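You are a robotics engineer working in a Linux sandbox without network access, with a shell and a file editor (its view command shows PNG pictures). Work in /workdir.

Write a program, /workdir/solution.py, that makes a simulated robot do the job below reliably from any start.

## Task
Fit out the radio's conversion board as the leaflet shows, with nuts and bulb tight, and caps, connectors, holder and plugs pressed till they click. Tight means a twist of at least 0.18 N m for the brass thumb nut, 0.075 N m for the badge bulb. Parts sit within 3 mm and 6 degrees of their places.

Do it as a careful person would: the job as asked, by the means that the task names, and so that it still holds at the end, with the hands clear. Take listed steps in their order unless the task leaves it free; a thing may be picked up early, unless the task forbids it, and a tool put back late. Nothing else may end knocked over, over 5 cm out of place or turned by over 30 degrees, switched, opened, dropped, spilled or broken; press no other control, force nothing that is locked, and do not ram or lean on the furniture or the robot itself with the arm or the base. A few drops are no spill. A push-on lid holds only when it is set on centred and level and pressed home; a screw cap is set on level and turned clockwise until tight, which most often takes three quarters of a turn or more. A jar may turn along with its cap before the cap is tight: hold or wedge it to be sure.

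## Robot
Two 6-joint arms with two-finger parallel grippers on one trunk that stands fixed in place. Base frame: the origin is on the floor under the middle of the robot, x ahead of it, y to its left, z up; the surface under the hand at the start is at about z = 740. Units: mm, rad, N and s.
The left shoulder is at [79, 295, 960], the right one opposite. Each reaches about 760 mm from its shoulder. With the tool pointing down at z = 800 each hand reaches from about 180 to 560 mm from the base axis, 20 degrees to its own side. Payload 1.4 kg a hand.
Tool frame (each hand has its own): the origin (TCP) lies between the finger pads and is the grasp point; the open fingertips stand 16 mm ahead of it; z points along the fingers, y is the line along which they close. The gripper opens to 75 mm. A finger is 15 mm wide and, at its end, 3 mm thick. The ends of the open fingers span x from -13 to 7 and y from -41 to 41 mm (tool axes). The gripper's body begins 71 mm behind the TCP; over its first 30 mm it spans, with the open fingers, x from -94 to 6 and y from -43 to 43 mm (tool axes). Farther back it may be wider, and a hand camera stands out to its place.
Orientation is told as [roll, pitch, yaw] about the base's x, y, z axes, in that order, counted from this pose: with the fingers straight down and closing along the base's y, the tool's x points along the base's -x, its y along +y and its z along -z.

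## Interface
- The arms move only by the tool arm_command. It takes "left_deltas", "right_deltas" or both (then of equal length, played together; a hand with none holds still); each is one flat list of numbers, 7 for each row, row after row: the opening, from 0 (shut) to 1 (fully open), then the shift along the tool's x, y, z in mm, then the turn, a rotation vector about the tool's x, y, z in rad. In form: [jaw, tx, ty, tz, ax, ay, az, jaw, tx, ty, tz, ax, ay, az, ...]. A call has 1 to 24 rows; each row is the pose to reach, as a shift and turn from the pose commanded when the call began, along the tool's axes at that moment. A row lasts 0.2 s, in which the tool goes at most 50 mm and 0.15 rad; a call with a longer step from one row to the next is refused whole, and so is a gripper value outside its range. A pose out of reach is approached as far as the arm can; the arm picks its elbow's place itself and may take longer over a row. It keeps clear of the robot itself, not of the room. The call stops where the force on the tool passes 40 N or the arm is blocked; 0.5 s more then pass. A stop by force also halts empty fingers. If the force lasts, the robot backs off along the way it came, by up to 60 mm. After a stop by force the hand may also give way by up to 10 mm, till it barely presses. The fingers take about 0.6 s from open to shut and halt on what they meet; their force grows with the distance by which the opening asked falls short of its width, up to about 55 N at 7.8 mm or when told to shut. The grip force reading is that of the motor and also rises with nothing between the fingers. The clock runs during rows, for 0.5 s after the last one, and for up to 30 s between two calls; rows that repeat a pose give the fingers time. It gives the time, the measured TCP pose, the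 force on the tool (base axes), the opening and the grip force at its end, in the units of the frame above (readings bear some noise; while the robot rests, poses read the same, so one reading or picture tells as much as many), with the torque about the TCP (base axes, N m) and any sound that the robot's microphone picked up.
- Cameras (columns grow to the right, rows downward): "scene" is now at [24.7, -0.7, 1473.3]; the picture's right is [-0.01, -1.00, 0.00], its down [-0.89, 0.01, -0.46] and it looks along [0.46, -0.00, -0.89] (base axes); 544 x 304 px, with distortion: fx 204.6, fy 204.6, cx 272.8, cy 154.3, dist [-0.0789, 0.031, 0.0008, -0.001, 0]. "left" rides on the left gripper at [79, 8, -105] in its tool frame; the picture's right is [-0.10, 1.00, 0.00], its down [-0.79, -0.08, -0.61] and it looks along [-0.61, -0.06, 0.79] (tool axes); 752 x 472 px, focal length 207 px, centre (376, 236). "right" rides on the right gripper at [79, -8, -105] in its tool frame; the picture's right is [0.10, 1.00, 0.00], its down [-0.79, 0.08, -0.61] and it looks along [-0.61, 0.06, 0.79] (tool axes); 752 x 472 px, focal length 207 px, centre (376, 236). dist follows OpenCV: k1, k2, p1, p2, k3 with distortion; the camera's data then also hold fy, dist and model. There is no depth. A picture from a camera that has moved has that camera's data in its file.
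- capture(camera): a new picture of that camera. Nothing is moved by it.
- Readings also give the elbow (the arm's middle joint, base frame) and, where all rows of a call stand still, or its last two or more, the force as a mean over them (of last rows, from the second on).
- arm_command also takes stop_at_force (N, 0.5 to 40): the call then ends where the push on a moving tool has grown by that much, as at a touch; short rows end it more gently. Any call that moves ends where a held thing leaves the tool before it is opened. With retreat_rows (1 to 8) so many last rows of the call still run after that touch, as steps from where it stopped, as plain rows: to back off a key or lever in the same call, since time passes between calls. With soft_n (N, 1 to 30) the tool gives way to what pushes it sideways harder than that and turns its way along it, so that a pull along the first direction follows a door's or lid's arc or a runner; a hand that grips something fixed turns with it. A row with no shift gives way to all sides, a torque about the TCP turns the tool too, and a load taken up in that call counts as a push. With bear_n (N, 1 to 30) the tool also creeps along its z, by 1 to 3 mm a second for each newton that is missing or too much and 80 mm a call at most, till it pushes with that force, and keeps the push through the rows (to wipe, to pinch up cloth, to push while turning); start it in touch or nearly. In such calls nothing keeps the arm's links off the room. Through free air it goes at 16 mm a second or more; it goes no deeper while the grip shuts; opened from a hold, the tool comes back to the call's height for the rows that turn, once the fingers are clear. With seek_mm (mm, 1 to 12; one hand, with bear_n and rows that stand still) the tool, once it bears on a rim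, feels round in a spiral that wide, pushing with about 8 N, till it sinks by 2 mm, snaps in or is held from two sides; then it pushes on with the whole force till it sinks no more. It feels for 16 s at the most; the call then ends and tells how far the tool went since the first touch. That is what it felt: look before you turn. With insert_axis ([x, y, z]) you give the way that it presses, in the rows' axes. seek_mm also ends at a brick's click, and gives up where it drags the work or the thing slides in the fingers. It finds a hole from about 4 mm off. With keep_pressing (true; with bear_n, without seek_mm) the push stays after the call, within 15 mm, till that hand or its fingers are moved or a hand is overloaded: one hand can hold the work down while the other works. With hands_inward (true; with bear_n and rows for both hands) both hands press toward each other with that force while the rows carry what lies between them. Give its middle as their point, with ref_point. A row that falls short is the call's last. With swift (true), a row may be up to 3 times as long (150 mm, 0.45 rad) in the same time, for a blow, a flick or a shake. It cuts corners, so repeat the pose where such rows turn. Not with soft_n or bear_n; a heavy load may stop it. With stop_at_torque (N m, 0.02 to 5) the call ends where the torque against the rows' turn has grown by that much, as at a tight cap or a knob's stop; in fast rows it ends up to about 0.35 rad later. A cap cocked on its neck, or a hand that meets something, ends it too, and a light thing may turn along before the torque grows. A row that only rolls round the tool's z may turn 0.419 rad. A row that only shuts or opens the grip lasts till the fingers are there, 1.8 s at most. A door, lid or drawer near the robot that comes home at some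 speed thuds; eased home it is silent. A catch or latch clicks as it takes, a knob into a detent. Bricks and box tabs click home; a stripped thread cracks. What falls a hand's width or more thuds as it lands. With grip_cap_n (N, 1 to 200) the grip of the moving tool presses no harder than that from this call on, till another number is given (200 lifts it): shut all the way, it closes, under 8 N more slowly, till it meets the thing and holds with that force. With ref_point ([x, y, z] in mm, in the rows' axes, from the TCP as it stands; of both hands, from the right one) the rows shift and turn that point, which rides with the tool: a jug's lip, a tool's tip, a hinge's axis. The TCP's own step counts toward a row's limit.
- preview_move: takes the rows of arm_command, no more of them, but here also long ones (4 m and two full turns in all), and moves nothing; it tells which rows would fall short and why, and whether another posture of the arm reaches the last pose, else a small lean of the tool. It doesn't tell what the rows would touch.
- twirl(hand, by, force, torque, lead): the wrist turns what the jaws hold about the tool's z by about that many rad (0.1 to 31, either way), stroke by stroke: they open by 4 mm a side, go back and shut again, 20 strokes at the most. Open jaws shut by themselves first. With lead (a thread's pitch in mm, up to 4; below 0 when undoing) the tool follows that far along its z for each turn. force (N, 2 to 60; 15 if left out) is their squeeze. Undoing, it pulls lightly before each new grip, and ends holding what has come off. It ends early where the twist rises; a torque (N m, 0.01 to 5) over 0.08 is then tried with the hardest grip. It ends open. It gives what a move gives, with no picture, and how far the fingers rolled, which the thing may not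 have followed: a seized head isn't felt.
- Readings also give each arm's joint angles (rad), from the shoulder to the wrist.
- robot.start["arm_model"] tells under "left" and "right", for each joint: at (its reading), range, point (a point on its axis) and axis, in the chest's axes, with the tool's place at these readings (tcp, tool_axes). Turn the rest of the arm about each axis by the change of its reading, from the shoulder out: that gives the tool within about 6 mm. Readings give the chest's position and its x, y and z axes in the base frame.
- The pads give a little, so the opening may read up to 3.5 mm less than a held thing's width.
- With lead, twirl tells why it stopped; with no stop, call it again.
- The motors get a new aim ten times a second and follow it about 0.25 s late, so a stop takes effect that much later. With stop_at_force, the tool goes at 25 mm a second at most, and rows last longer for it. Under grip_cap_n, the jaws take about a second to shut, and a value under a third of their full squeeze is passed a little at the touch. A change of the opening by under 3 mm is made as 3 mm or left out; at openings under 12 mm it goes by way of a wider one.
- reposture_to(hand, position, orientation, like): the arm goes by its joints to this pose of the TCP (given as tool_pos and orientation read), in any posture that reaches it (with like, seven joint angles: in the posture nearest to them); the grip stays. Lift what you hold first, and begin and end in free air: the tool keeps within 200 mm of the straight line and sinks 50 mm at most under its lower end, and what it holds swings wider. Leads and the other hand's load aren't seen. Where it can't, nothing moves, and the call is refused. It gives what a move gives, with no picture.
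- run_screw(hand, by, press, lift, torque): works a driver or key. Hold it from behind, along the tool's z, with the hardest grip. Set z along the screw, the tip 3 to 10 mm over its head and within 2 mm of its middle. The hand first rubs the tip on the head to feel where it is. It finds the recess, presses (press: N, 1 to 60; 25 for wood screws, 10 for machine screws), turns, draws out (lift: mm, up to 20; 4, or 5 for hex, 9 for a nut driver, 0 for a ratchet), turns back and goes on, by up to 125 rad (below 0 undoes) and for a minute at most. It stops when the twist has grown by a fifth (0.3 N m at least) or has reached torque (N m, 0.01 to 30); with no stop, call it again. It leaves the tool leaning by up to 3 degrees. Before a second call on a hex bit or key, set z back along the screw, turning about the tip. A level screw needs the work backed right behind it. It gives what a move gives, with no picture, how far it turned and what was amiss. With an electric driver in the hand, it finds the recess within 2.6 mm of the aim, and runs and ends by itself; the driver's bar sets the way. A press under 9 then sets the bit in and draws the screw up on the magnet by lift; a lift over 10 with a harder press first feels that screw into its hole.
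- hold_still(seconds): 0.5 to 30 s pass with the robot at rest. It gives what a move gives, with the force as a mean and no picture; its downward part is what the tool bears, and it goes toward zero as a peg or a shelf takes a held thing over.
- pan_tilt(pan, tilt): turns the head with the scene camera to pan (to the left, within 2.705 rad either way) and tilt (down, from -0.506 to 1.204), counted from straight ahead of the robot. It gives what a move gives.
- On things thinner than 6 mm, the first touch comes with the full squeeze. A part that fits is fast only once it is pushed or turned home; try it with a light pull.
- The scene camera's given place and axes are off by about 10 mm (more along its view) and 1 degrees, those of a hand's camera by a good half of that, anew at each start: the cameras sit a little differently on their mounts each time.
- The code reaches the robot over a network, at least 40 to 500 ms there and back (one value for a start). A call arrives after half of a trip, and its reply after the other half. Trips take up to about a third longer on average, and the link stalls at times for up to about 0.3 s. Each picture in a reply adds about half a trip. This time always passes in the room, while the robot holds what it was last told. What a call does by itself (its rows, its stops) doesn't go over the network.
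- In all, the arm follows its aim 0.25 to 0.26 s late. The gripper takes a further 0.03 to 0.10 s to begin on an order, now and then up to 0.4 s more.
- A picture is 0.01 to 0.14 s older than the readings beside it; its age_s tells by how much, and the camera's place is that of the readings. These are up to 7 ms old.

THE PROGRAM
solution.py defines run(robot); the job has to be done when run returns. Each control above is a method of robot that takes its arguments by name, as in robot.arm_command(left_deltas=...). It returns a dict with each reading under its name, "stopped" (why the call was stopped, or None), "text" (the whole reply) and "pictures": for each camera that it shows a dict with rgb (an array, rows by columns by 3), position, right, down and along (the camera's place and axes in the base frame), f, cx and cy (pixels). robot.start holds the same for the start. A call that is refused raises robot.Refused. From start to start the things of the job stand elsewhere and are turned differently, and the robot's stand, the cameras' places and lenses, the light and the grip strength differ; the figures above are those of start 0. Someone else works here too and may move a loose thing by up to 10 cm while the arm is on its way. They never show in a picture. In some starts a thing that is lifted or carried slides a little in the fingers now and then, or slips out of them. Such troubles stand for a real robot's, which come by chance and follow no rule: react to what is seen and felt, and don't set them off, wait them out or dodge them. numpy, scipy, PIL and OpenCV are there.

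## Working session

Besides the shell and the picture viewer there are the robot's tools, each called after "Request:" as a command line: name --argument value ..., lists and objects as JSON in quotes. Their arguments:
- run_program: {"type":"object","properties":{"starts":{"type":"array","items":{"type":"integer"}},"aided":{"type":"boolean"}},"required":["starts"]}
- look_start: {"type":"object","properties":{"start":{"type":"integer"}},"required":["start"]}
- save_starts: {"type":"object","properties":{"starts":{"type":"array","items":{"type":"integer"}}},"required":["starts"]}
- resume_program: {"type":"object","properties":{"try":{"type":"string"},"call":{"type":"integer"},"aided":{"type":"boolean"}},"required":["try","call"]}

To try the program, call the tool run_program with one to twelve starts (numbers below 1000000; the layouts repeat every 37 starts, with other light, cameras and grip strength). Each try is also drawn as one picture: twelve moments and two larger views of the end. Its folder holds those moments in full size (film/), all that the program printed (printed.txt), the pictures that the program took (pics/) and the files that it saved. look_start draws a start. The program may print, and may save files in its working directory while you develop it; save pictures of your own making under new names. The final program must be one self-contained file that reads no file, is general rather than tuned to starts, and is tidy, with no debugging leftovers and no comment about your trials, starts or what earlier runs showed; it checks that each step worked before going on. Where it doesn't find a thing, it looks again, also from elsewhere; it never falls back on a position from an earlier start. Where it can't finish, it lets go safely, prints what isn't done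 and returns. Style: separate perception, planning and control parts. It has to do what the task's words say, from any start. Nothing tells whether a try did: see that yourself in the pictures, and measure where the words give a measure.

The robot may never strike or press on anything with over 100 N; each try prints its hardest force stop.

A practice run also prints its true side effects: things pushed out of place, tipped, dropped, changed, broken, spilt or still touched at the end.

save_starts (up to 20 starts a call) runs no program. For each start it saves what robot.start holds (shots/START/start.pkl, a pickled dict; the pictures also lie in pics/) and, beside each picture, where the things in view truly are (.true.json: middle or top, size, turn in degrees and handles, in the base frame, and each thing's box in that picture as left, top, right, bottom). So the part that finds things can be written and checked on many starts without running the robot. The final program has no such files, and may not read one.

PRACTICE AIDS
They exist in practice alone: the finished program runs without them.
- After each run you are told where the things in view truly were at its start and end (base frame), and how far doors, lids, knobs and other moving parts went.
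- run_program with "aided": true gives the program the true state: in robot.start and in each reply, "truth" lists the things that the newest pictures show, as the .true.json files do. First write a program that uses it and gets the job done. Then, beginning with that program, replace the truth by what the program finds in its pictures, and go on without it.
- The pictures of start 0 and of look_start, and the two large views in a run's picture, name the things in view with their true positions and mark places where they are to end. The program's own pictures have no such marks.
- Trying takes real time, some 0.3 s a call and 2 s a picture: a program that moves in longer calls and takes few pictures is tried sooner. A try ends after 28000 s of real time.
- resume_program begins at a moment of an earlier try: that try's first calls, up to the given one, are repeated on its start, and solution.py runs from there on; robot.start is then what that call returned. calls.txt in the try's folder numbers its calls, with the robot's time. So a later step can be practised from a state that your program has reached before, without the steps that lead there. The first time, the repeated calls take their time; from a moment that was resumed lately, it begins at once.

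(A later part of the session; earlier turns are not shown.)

```bash
cd /workdir && ls && wc -l src/*.py && cat build.sh && cat src/a_geometry.py
```

```text
build.sh
dev
pics
rect.py
runs
shots
solution.py
src
start0
topdown.py
v
  127 src/a_geometry.py
  307 src/b_models.py
  187 src/c_belief.py
  340 src/d_vision.py
  265 src/e_scene.py
  263 src/f_planning.py
 1489 total
#!/bin/bash
cd /workdir && cat src/?_*.py > dev/prog.py
"""Fits out the radio's conversion board in the order of its leaflet.

Geometry and models   poses, the arms' kinematics, shapes of the gripper and the parts
Perception            one Kalman filter over arms and things, fed by model edges in pictures
Planning              grasps, regrasps on the mat, viewpoints and free paths
Control               moving, gripping, setting in, pressing and screwing
Job                   the leaflet's steps, each checked before the next

Units are mm, rad and N. A pose is a 4 x 4 matrix, a twist is (shift, rotation vector).
"""
from dataclasses import dataclass
from functools import cache

import cv2
import numpy as np
from numpy.linalg import inv, norm
from scipy import ndimage
from scipy.spatial import ConvexHull
from scipy.spatial.transform import Rotation

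# ======================================================================================
# Geometry
# ======================================================================================

TABLE = 740.0
DEG = np.pi / 180
UP = np.array([0.0, 0.0, 1.0])
FINGERS_DOWN = np.diag([-1.0, 1.0, -1.0])


def rot(axis, angle):
    """Rotation matrices about "x", "y" or "z"; angle may be an array."""
    k = "xyz".index(axis)
    i, j = (k + 1) % 3, (k + 2) % 3
    R = np.zeros(np.shape(angle) + (3, 3))
    R[..., k, k] = 1
    R[..., i, i] = R[..., j, j] = np.cos(angle)
    R[..., j, i] = np.sin(angle)
    R[..., i, j] = -R[..., j, i]
    return R


def pose(R=np.eye(3), p=(0, 0, 0)):
    M = np.zeros(np.broadcast_shapes(np.shape(R)[:-2], np.shape(p)[:-1]) + (4, 4))
    M[..., :3, :3], M[..., :3, 3], M[..., 3, 3] = R, p, 1
    return M


def shifted(M, by):
    return pose(M[..., :3, :3], M[..., :3, 3] + by)


def apply(M, points):
    """Points of the frame M, in the frame that M is given in."""
    points = np.asarray(points, float)
    origin = M[..., :3, 3] if points.ndim == 1 else M[..., None, :3, 3]
    return points @ np.swapaxes(M[..., :3, :3], -1, -2) + origin


def twist(x, centre=np.zeros(3)):
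    R = Rotation.from_rotvec(x[3:]).as_matrix()
    return pose(R, x[:3] + centre - R @ centre)


def untwist(M, centre=np.zeros(3)):
    return np.r_[apply(M, centre) - centre, Rotation.from_matrix(M[:3, :3]).as_rotvec()]


def adjoint(M):
    """Takes small twists of the frame M to the frame that M is given in."""
    R = M[:3, :3]
    return np.block([[R, np.cross(M[:3, 3], R.T).T], [np.zeros((3, 3)), R]])


def tool_axes(yaw, tilt):
    """Fingers closing level; a positive tilt points them outward along the yaw."""
    return rot("z", yaw) @ rot("y", -np.asarray(tilt, float)) @ FINGERS_DOWN


def unit(v):
    return v / (norm(v, axis=-1, keepdims=True) + 1e-12)


# Nominal kinematics; side is 1 for the left arm and -1 for its mirror image.
JOINT_LOW = np.array([-2.583, -1.535, 0.035, -1.535, 0.035, -2.059])
JOINT_HIGH = np.array([3.019, 2.059, 3.054, 1.535, 3.106, 2.059])
UPPER_ARM, FOREARM, WRIST_LINK = 264.0, np.array([245.0, 0.0, 60.0]), 74.0
WRIST_TO_TCP = np.array([44.0, 0.0, 166.3])


def shoulder(side):
    return np.array([60.0, 300.0 * side, 960.0])


def chain(side, q):
    """Tool pose, and a point on and the direction of each joint's axis."""
    R1 = rot("z", -side * q[0])
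    R2 = R1 @ rot("y", q[1])
    R3 = R2 @ rot("y", q[2] - np.pi / 2)
    R4 = R3 @ rot("y", q[3] - np.pi / 2)
    R5 = R4 @ rot("x", side * (q[4] - np.pi / 2))
    R6 = R5 @ rot("z", side * q[5]) @ FINGERS_DOWN
    points = np.cumsum([shoulder(side), 20 * R1[:, 0], UPPER_ARM * R2[:, 2], R3 @ FOREARM,
                        -WRIST_LINK * R4[:, 2], np.zeros(3)], axis=0)
    axes = np.array([-side * UP, *[R1[:, 1]] * 3, side * R4[:, 0], side * R5[:, 2]])
    return pose(R6, points[5] + R6 @ WRIST_TO_TCP), points, axes


def solve_joints(side, M):
    """Joint angles for tool poses, and the elbow's bend (negative out of reach)."""
    R = M[..., :3, :3]
    x, y, z = np.moveaxis(M[..., :3, 3] - R @ WRIST_TO_TCP - shoulder(side), -1, 0)
    bearing = np.arctan2(y, x)
    Q = rot("z", -bearing) @ R @ FINGERS_DOWN
    pitch = np.arctan2(Q[..., 0, 2], Q[..., 2, 2])
    out, up = np.hypot(x, y) - 20 + WRIST_LINK * np.sin(pitch), z + WRIST_LINK * np.cos(pitch)
    fore = norm(FOREARM)
    cosine = (out ** 2 + up ** 2 - UPPER_ARM ** 2 - fore ** 2) / (2 * UPPER_ARM * fore)
    bend = np.arccos(np.clip(cosine, -1, 1))
    lift = np.arctan2(out, up) - np.arctan2(fore * np.sin(bend), UPPER_ARM + fore * np.cos(bend))
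    elbow = bend + np.arctan2(FOREARM[2], FOREARM[0])
    q = np.stack([-side * bearing, lift, elbow, pitch + np.pi - lift - elbow,
                  np.pi / 2 + side * np.arcsin(np.clip(-Q[..., 1, 2], -1, 1)),
                  side * np.arctan2(Q[..., 1, 0], Q[..., 1, 1])], -1)
    return q, np.where(cosine > 1, 1 - cosine, bend)
```

```bash
cd /workdir && cat src/b_models.py
```

```text
# ======================================================================================
# Models
# ======================================================================================

# Colours of level faces, in a picture scaled so that the mat has the colour MAT.
MAT, SHADED_MAT = (80, 103, 103), (58, 68, 56)
WHITE, CREAM, BLACK, GREY = (205, 190, 168), (195, 172, 122), (37, 33, 29), (48, 44, 40)
GREEN, DARK_GREEN, RED, BLUE = (88, 152, 90), (33, 55, 33), (125, 30, 17), (40, 35, 70)
WOOD, MDF, BRASS, STEEL = (170, 126, 76), (129, 97, 52), (138, 90, 15), (130, 116, 98)
GLINTING_BRASS, PRINT, PALE_GREEN = (205, 158, 52), (105, 95, 78), (100, 112, 86)


class Solid:
    """A convex piece of a model: it can be hit by rays, outlined and kept clear of."""

    def __init__(self, corners, colour, sharp=True, shade=0.44, glint=None):
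        self.corners = np.array(corners, float)
        self.low, self.high = self.corners.min(0), self.corners.max(0)
        self.middle, self.radius = (self.low + self.high) / 2, norm(self.high - self.low) / 2
        self.colour, self.sharp, self.shade, self.glint = np.array(colour, float), sharp, shade, glint
        self.bulky = (self.high - self.low).min() > 0.6

    def looks(self, rays, normals):
        """Its colours under light from above, for directions in the room's axes."""
        colours = self.colour * (1 - self.shade * (1 - np.clip(normals[:, 2:], -0.4, 1)))
        if self.glint is not None:
            mirrored = rays[:, 2:] - 2 * (rays * normals).sum(1, keepdims=True) * normals[:, 2:]
            colours += (self.glint - colours) * np.exp((mirrored - 1) / 0.05)
        return colours


class Prism(Solid):
    """The convex hull of some corners."""

    def __init__(self, corners, colour, **looks):
        super().__init__(corners, colour, **looks)
        hull = ConvexHull(self.corners)
        planes = hull.equations.round(6) + 0.0
        self.planes = np.unique(planes, axis=0)
        self.ridges = [self.corners[np.delete(face, k)]
                       for i, face in enumerate(hull.simplices)
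                       for k, j in enumerate(hull.neighbors[i])
                       if j > i and planes[i, :3] @ planes[j, :3] < 0.99]

    def hit(self, origin, rays):
        slope = rays @ self.planes[:, :3].T
        t = -(self.planes[:, :3] @ origin + self.planes[:, 3]) / np.where(slope == 0, 1e-9, slope)
        entries = np.where(slope < 0, t, -np.inf)
        first = entries.max(1)
        inside = (first > 0) & (first <= np.where(slope < 0, np.inf, t).min(1))
        return np.where(inside, first, np.inf), self.planes[entries.argmax(1), :3]

    def outline(self, eye, step):
        for a, b in self.ridges:
            yield from _dots_on_line(a, b, step)

    def distance(self, points):
        beyond = np.maximum(self.low - points, points - self.high)
        return np.maximum((points @ self.planes[:, :3].T + self.planes[:, 3]).max(-1),
                          norm(np.maximum(beyond, 0), axis=-1) + np.minimum(beyond.max(-1), 0))


class Cone(Solid):
    """An upright frustum between two (height, radius) rings."""

    def __init__(self, xy, foot, top, colour, **looks):
        self.centre = np.array([*xy, 0.0])
        (self.z0, self.r0), (self.z1, self.r1) = foot, top
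        self.flare = (self.r1 - self.r0) / (self.z1 - self.z0)
        super().__init__([self.centre + (r * np.cos(a), r * np.sin(a), z)
                          for z, r in (foot, top) for a in np.arange(12) * np.pi / 6],
                         colour, **looks)

    def hit(self, origin, rays):
        o = origin - self.centre
        r, rise = self.r0 + self.flare * (o[2] - self.z0), self.flare * rays[:, 2]
        a, b = (rays[:, :2] ** 2).sum(1) - rise ** 2 + 1e-12, rays[:, :2] @ o[:2] - r * rise
        root = b * b - a * (o[:2] @ o[:2] - r * r)
        t = (-b - np.sqrt(np.maximum(root, 0))) / a
        p = o + t[:, None] * rays
        t[(root <= 0) | (t <= 0) | (p[:, 2] < self.z0) | (p[:, 2] > self.z1)] = np.inf
        normals = unit(unit(p * (1, 1, 0)) - self.flare * UP)
        if not self.z0 <= o[2] <= self.z1:
            z, r, way = (self.z1, self.r1, 1) if o[2] > self.z1 else (self.z0, self.r0, -1)
            to_end = (z - o[2]) / (rays[:, 2] + 1e-12)
            on_end = (to_end > 0) & (norm(o[:2] + to_end[:, None] * rays[:, :2], axis=1) <= r)
            t[on_end], normals[on_end] = to_end[on_end], way * UP
        return t, normals

    def outline(self, eye, step):
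        for z, r in ((self.z1, self.r1), (self.z0, self.r0))[:1 + self.bulky]:
            if r > step / 2:
                n = int(np.clip(2 * np.pi * r / step, 8, 32))
                spokes = rot("z", np.arange(n) * 2 * np.pi / n)
                yield self.centre + r * spokes[:, :, 0] + z * UP, spokes[:, :, 1]
        e = eye - self.centre
        cosine = (self.r0 + self.flare * (e[2] - self.z0)) / norm(e[:2])
        if abs(cosine) < 1:
            for u in rot("z", np.arctan2(e[1], e[0]) + np.arccos(cosine) * np.r_[1, -1])[:, :, 0]:
                yield from _dots_on_line(self.centre + u * self.r0 + self.z0 * UP,
                                         self.centre + u * self.r1 + self.z1 * UP, step)

    def distance(self, points):
        p = points - self.centre
        out = norm(p[..., :2], axis=-1) - max(self.r0, self.r1)
        over = np.maximum(self.z0 - p[..., 2], p[..., 2] - self.z1)
        return np.where((out > 0) & (over > 0), np.hypot(out, over), np.maximum(out, over))


def _dots_on_line(a, b, step):
    length = norm(b - a)
    if length > 0.8 * step:
        n = min(int(length / step) + 1, 24)
        yield a + np.outer((np.arange(n) + 0.7) / (n + 0.4), b - a), np.tile(unit(b - a), (n, 1))


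def slab(xy, size, z0, z1):
    return [(xy[0] + i * size[0] / 2, xy[1] + j * size[1] / 2, z)
            for i in (-1, 1) for j in (-1, 1) for z in (z0, z1)]


def block(xy, size, z0, z1, colour, **looks):
    return Prism(slab(xy, size, z0, z1), colour, **looks)


def rod(xy, radius, z0, z1, colour, **looks):
    return Cone(xy, (z0, radius), (z1, radius), colour, **looks)


def hole(xy, radius, z, colour):
    return rod(xy, radius, z - 0.05, z + 0.05, colour)


def lathe(profile, colour, **looks):
    return [Cone((0, 0), a, b, colour, **looks) for a, b in zip(profile, profile[1:]) if b[0] > a[0]]


def fence(xy, inner, wall, z0, z1, colour):
    (x, y), (a, b) = xy, inner
    return ([block((x, y + s * (b + wall) / 2), (a + 2 * wall, wall), z0, z1, colour) for s in (1, -1)]
            + [block((x + s * (a + wall) / 2, y), (wall, b), z0, z1, colour) for s in (1, -1)])


# One finger by levels along the tool's z: (z, rear edge, thickness); the front edge is at x = 6.
FINGER = np.array([(15.4, -4.7, 3.2), (0, -17.4, 5.7), (-8, -22.6, 7), (-40, -43.5, 19.7), (-62, -90, 23)])
FINGER_FRONT, FULL_GAP = 6.0, 75.0


def finger(side, gap):
    return [Prism([(x, side * (gap / 2 + y), z) for z, rear, thick in FINGER[levels]
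                   for x in (FINGER_FRONT, rear) for y in (0, thick)], GREY, sharp=sharp, shade=0)
            for levels, sharp in ((slice(0, 3), True), (slice(2, 4), True), (slice(3, 5), False))]


FINGER_SOLIDS = {side: finger(side, 0) for side in (1, -1)}
PALM_SOLIDS = [block((-44, 0), (100, 90), -100, -62, GREY)]
CAMERA_AT = np.array([79.0, 0.0, -105.0])
TRUNK = block((0, 0), (2 * 168, 2 * 430), 600, 905, GREY)


def _finger_balls():
    for z in (13.8, 11, 7.5, 4, 0, -5, -11, -18, -26, -35, -45, -55):
        rear, thick = (np.interp(-z, -FINGER[:, 0], FINGER[:, k]) for k in (1, 2))
        r = thick / 2
        for x in np.linspace(FINGER_FRONT - r, rear + r, int((FINGER_FRONT - rear) / thick) + 2):
            yield x, r, z, r


FINGER_BALLS = np.array(list(_finger_balls()))
PALM_BALLS = np.array(
    [(x, y, z, 10) for x in np.linspace(-85, -3, 6) for y in np.linspace(-36, 36, 5) for z in (-71, -92)]
    + [(-44, 0, z, r) for z, r in ((-125, 36), (-165, 36), (-205, 40), (-240, 48))]
    + [(x, 0, -126, 13) for x in (10, 30, 50)] + [(86, y, -115, 20) for y in (-8, 8)])


def gripper_balls(gap):
    """Spheres (x, y, z, radius) that fill the gripper, in the tool frame."""
    balls = FINGER_BALLS + (0, gap / 2, 0, 0)
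    return np.vstack([balls, balls * (1, -1, 1, 1), PALM_BALLS])


def gripper_bodies(tool, gap):
    return [(PALM_SOLIDS, tool)] + [(solids, tool @ pose(p=(0, side * gap / 2, 0)))
                                    for side, solids in FINGER_SOLIDS.items()]


@dataclass(frozen=True)
class Grip:
    """Where a part is held: the fingers close along its "x" or "y" over `point`,
    which then lies `depth` ahead of the TCP."""
    axis: str
    width: float
    point: tuple
    depth: float


UPRIGHT, UPSIDE_DOWN, ON_SIDE = np.eye(3), rot("x", np.pi), rot("y", np.pi / 2)
ON_BACK, ON_FACE, ON_OTHER_SIDE = rot("x", -np.pi / 2), rot("x", np.pi / 2), rot("y", -np.pi / 2)


@dataclass(eq=False)
class Kind:
    """A kind of thing. Its frame stands at the middle of its foot, as it is fitted."""
    name: str
    solids: list
    palette: tuple = ()         # the colours by which it is spotted
    count: int = 1
    rests: tuple = (UPRIGHT,)   # the ways in which it can lie, the usual one first
    turns: int = 1              # how often it looks the same in a turn about z; 0 if round
    grips: tuple = ()
    squeeze: float = 40.0
    entry: float = 0.0          # how deep it goes into its place
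    self_righting: float = 0.0  # the lean from which it safely settles upright
    tilt_cost: float = 0.3      # how much a tool tilted by 45 degrees hampers fitting it

    def __post_init__(self):
        self.corners = np.vstack([s.corners for s in self.solids])
        self.low, self.high = self.corners.min(0), self.corners.max(0)
        self.middle = (self.low + self.high) / 2
        self.radius = norm(self.corners - self.middle, axis=1).max()

    def resting(self, R, xy, floor=TABLE):
        """The pose with axes R and the middle over xy, touching the floor."""
        middle, lowest = R @ self.middle, (R[..., 2, :] @ self.corners.T).min(-1)
        return pose(R, (np.asarray(xy) @ np.eye(2, 3) - middle) * (1, 1, 0)
                    + np.multiply.outer(floor - lowest, UP))


BOARD_TOP, POST_TOP, STUD_TOP, PCB = 15.0, 41.0, 75.0, 1.6
AMP_AT, TRAY_AT, SEAT_AT = np.array([-62.65, -44.9]), np.array([-58.5, 52.5]), (86, 50.5)
CLIPS_AT, STUDS_AT = [(44, -52), (100, -52)], [TRAY_AT + (0, y) for y in (34, -34)]
AMP_HOLES = [(x, y) for y in (32, -32) for x in (-49, 49)]
SOCKETS_AT, JACK_AT = [(-18, -27), (18, -27)], (-42, 0)

OPEN_FINGERS = Kind("open fingers", finger(1, FULL_GAP) + finger(-1, FULL_GAP))
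BOARD = Kind("board", [
    block((0, 0), (260, 190), 3, BOARD_TOP, MDF),
    *[rod(AMP_AT + xy, 1.8, BOARD_TOP, POST_TOP, WHITE) for xy in AMP_HOLES],
    *[rod(xy, 2.7, BOARD_TOP, STUD_TOP, STEEL, sharp=False) for xy in STUDS_AT],
    *fence(TRAY_AT, (113, 44.5), 4.2, BOARD_TOP, 20.6, (165, 120, 72)),
    *[s for xy in CLIPS_AT for s in fence(xy, (31, 21), 3, BOARD_TOP, 20, (135, 128, 122))],
    rod(SEAT_AT, 18, BOARD_TOP, 27, WHITE), hole(SEAT_AT, 9.1, 27, (100, 85, 65))])
LEAFLET = Kind("leaflet", [
    Prism([(x, y, z) for x, z in outline for y in (-212, 212)], colour, sharp=sharp, shade=0.1)
    for outline, colour, sharp in ((((0, 0), (0, 4), (75, 124), (76, 122)), WHITE, True),
                                   (((75, 124), (76, 122), (170, 276), (171, 274)), WHITE, False),
                                   (((2, 0), (171, 272), (175, 0)), MDF, False))])
STAND = Kind("stand", [
    block((0, 0), (40, 100), 0, 17, WOOD),
    hole((0, 27), 9.75, 17, (120, 90, 55)), hole((0, -27), 7.5, 17, (120, 90, 55))], (WOOD,))
SPACER = Kind("spacer", [
    rod((0, 0), 6, 0, 14, WHITE), *[hole((0, 0), 2.3, z, (90, 85, 75)) for z in (0, 14)]],
    (WHITE, CREAM), count=4, rests=(UPRIGHT, ON_SIDE), turns=0, grips=(Grip("y", 12, (0, 0, 8), 9),),
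    entry=26, self_righting=25 * DEG)
AMP = Kind("amplifier", [
    block((0, 0), (110, 76), 0, PCB, RED), *[hole(xy, 2.45, PCB, MAT) for xy in AMP_HOLES],
    block((0, 9), (38, 26), PCB, 23, (16, 14, 12)), block((46, 0), (15.4, 28.5), PCB, 2.1, BLUE),
    rod(JACK_AT, 7, PCB, 13, BLACK), hole(JACK_AT, 3.5, 13, (8, 6, 6)),
    *[s for xy in SOCKETS_AT for s in fence(xy, (15.8, 10.8), 2.2, PCB, 8.6, GREEN)],
    *[rod((x, y), 4, PCB, 9.7, STEEL) for x in (-27, 27) for y in (-11, 24.3)]],
    (RED, BLACK, GREEN, BLUE), grips=(Grip("y", 26, (0, 9, 15), 6), Grip("x", 38, (0, 7, 17), 8)), squeeze=50, entry=12)
CAP = Kind("cap", [
    *lathe([(0, 5.9), (13.1, 5.9), (15, 4)], BLACK, shade=0.6), hole((0, 0), 2.7, 0, (22, 20, 18))],
    (BLACK,), count=4, rests=(ON_SIDE, UPRIGHT, UPSIDE_DOWN), turns=0, grips=(Grip("y", 12, (0, 0, 7.5), 9.5),),
    squeeze=55, entry=10.4, self_righting=25 * DEG)
TERMINAL = Kind("terminal block", [
    block((0, 0), (15.2, 10.2), 0, 7, GREEN), block((0, 0), (17, 13), 7, 22, GREEN),
    *[block((x, -6.5), (4, 0.1), 10, 15, (35, 50, 25)) for x in (-4, 4)],
    *[hole((x, 0), 2.5, 22, STEEL) for x in (-4, 4)]],
    (GREEN,), count=2, rests=(ON_BACK, ON_FACE, UPRIGHT, ON_SIDE, ON_OTHER_SIDE, UPSIDE_DOWN),
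    grips=(Grip("x", 17, (0, 0, 15), 9), Grip("y", 13, (0, 0, 15), 9)),
    squeeze=55, entry=7, self_righting=10 * DEG)
SUPPLY = Kind("power supply", [
    Prism(slab((0, 0), (110, 43), 3, 29) + slab((0, 0), (104, 37), 0, 32), BLACK),
    block((-60, 0), (10, 7.5), 13, 20.5, BLACK),
    *[block(xy, size, 32, 32.1, PRINT, sharp=False) for xy, size in (((32, -1), (24, 7.5)), ((-18, 10), (57, 4)))]],
    (BLACK,), grips=tuple(Grip("y", 43, (x, 0, 21), 3) for x in (0, -17, 17, -28, 28)), squeeze=55, entry=5.6)
BAR = Kind("clamp bar", [
    block((0, 0), (22, 90), 0, 12, WOOD),
    *[hole((0, y), 3.65, z, (60, 50, 35)) for y in (-34, 34) for z in (0, 12)]],
    (WOOD,), rests=(UPRIGHT, ON_SIDE), turns=2, grips=(Grip("x", 22, (0, 0, 6.5), 9.5),), entry=28)
NUT = Kind("thumb nut", [
    *lathe([(0, 7.7), (7, 7.7), (7, 13), (15, 13)], BRASS, shade=0.55, glint=GLINTING_BRASS),
    *[hole((0, 0), 3.1, z, (30, 25, 10)) for z in (0, 15)]],
    (BRASS, GLINTING_BRASS), count=2, rests=(UPRIGHT, UPSIDE_DOWN), turns=0, grips=(Grip("y", 26, (0, 0, 11), 8),), entry=16)
PLUG = Kind("plug", [
    rod((0, 0), 2.75, 0, 9, STEEL, sharp=False),
    *lathe([(9, 5.8), (30.5, 5.8), (30.5, 4.2), (40.5, 2.4)], BLACK)],
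    (BLACK,), rests=(ON_SIDE,), turns=0, grips=(Grip("y", 11.6, (0, 0, 21), 9.5),), squeeze=55, entry=9)
LEVER = Kind("lever connector", [
    block((0, 0), (30, 20), 0, 12.5, DARK_GREEN),
    *[block((5.67 * i, 0), (4.3, 16.3), 12.5, 14, WHITE) for i in range(-2, 3)]],
    (DARK_GREEN, PALE_GREEN, WHITE), count=2, rests=(UPRIGHT, ON_BACK, ON_SIDE, UPSIDE_DOWN), turns=2,
    grips=(Grip("y", 20, (0, 0, 9.5), 11), Grip("x", 30, (0, 0, 9.5), 11)), squeeze=55, entry=5)
HOLDER = Kind("lamp holder", [
    *lathe([(0, 9), (11, 9), (11, 13.1), (45.3, 13.1)], WHITE, shade=0.3),
    hole((0, 0), 6.3, 45.3, (140, 125, 110))],
    (WHITE, CREAM), rests=(ON_SIDE, UPRIGHT, UPSIDE_DOWN), turns=0, grips=(Grip("y", 26, (0, 0, 30), 4),),
    squeeze=55, entry=11, self_righting=8 * DEG)
BULB = Kind("bulb", [
    rod((0, 0), 5.9, 0, 20.4, STEEL, sharp=False),
    *lathe([(20.4, 6.9), (26.6, 11.2), (46.3, 11.2), (52.6, 8.6), (56, 3.2)], CREAM, shade=0.1)],
    (WHITE, CREAM), rests=(ON_SIDE,), turns=0, grips=(Grip("y", 22.4, (0, 0, 37), 5.5),), squeeze=20, entry=18)

LOOSE_KINDS = (AMP, SUPPLY, STAND, BAR, LEVER, BULB, HOLDER, NUT, TERMINAL, PLUG, SPACER, CAP)
```

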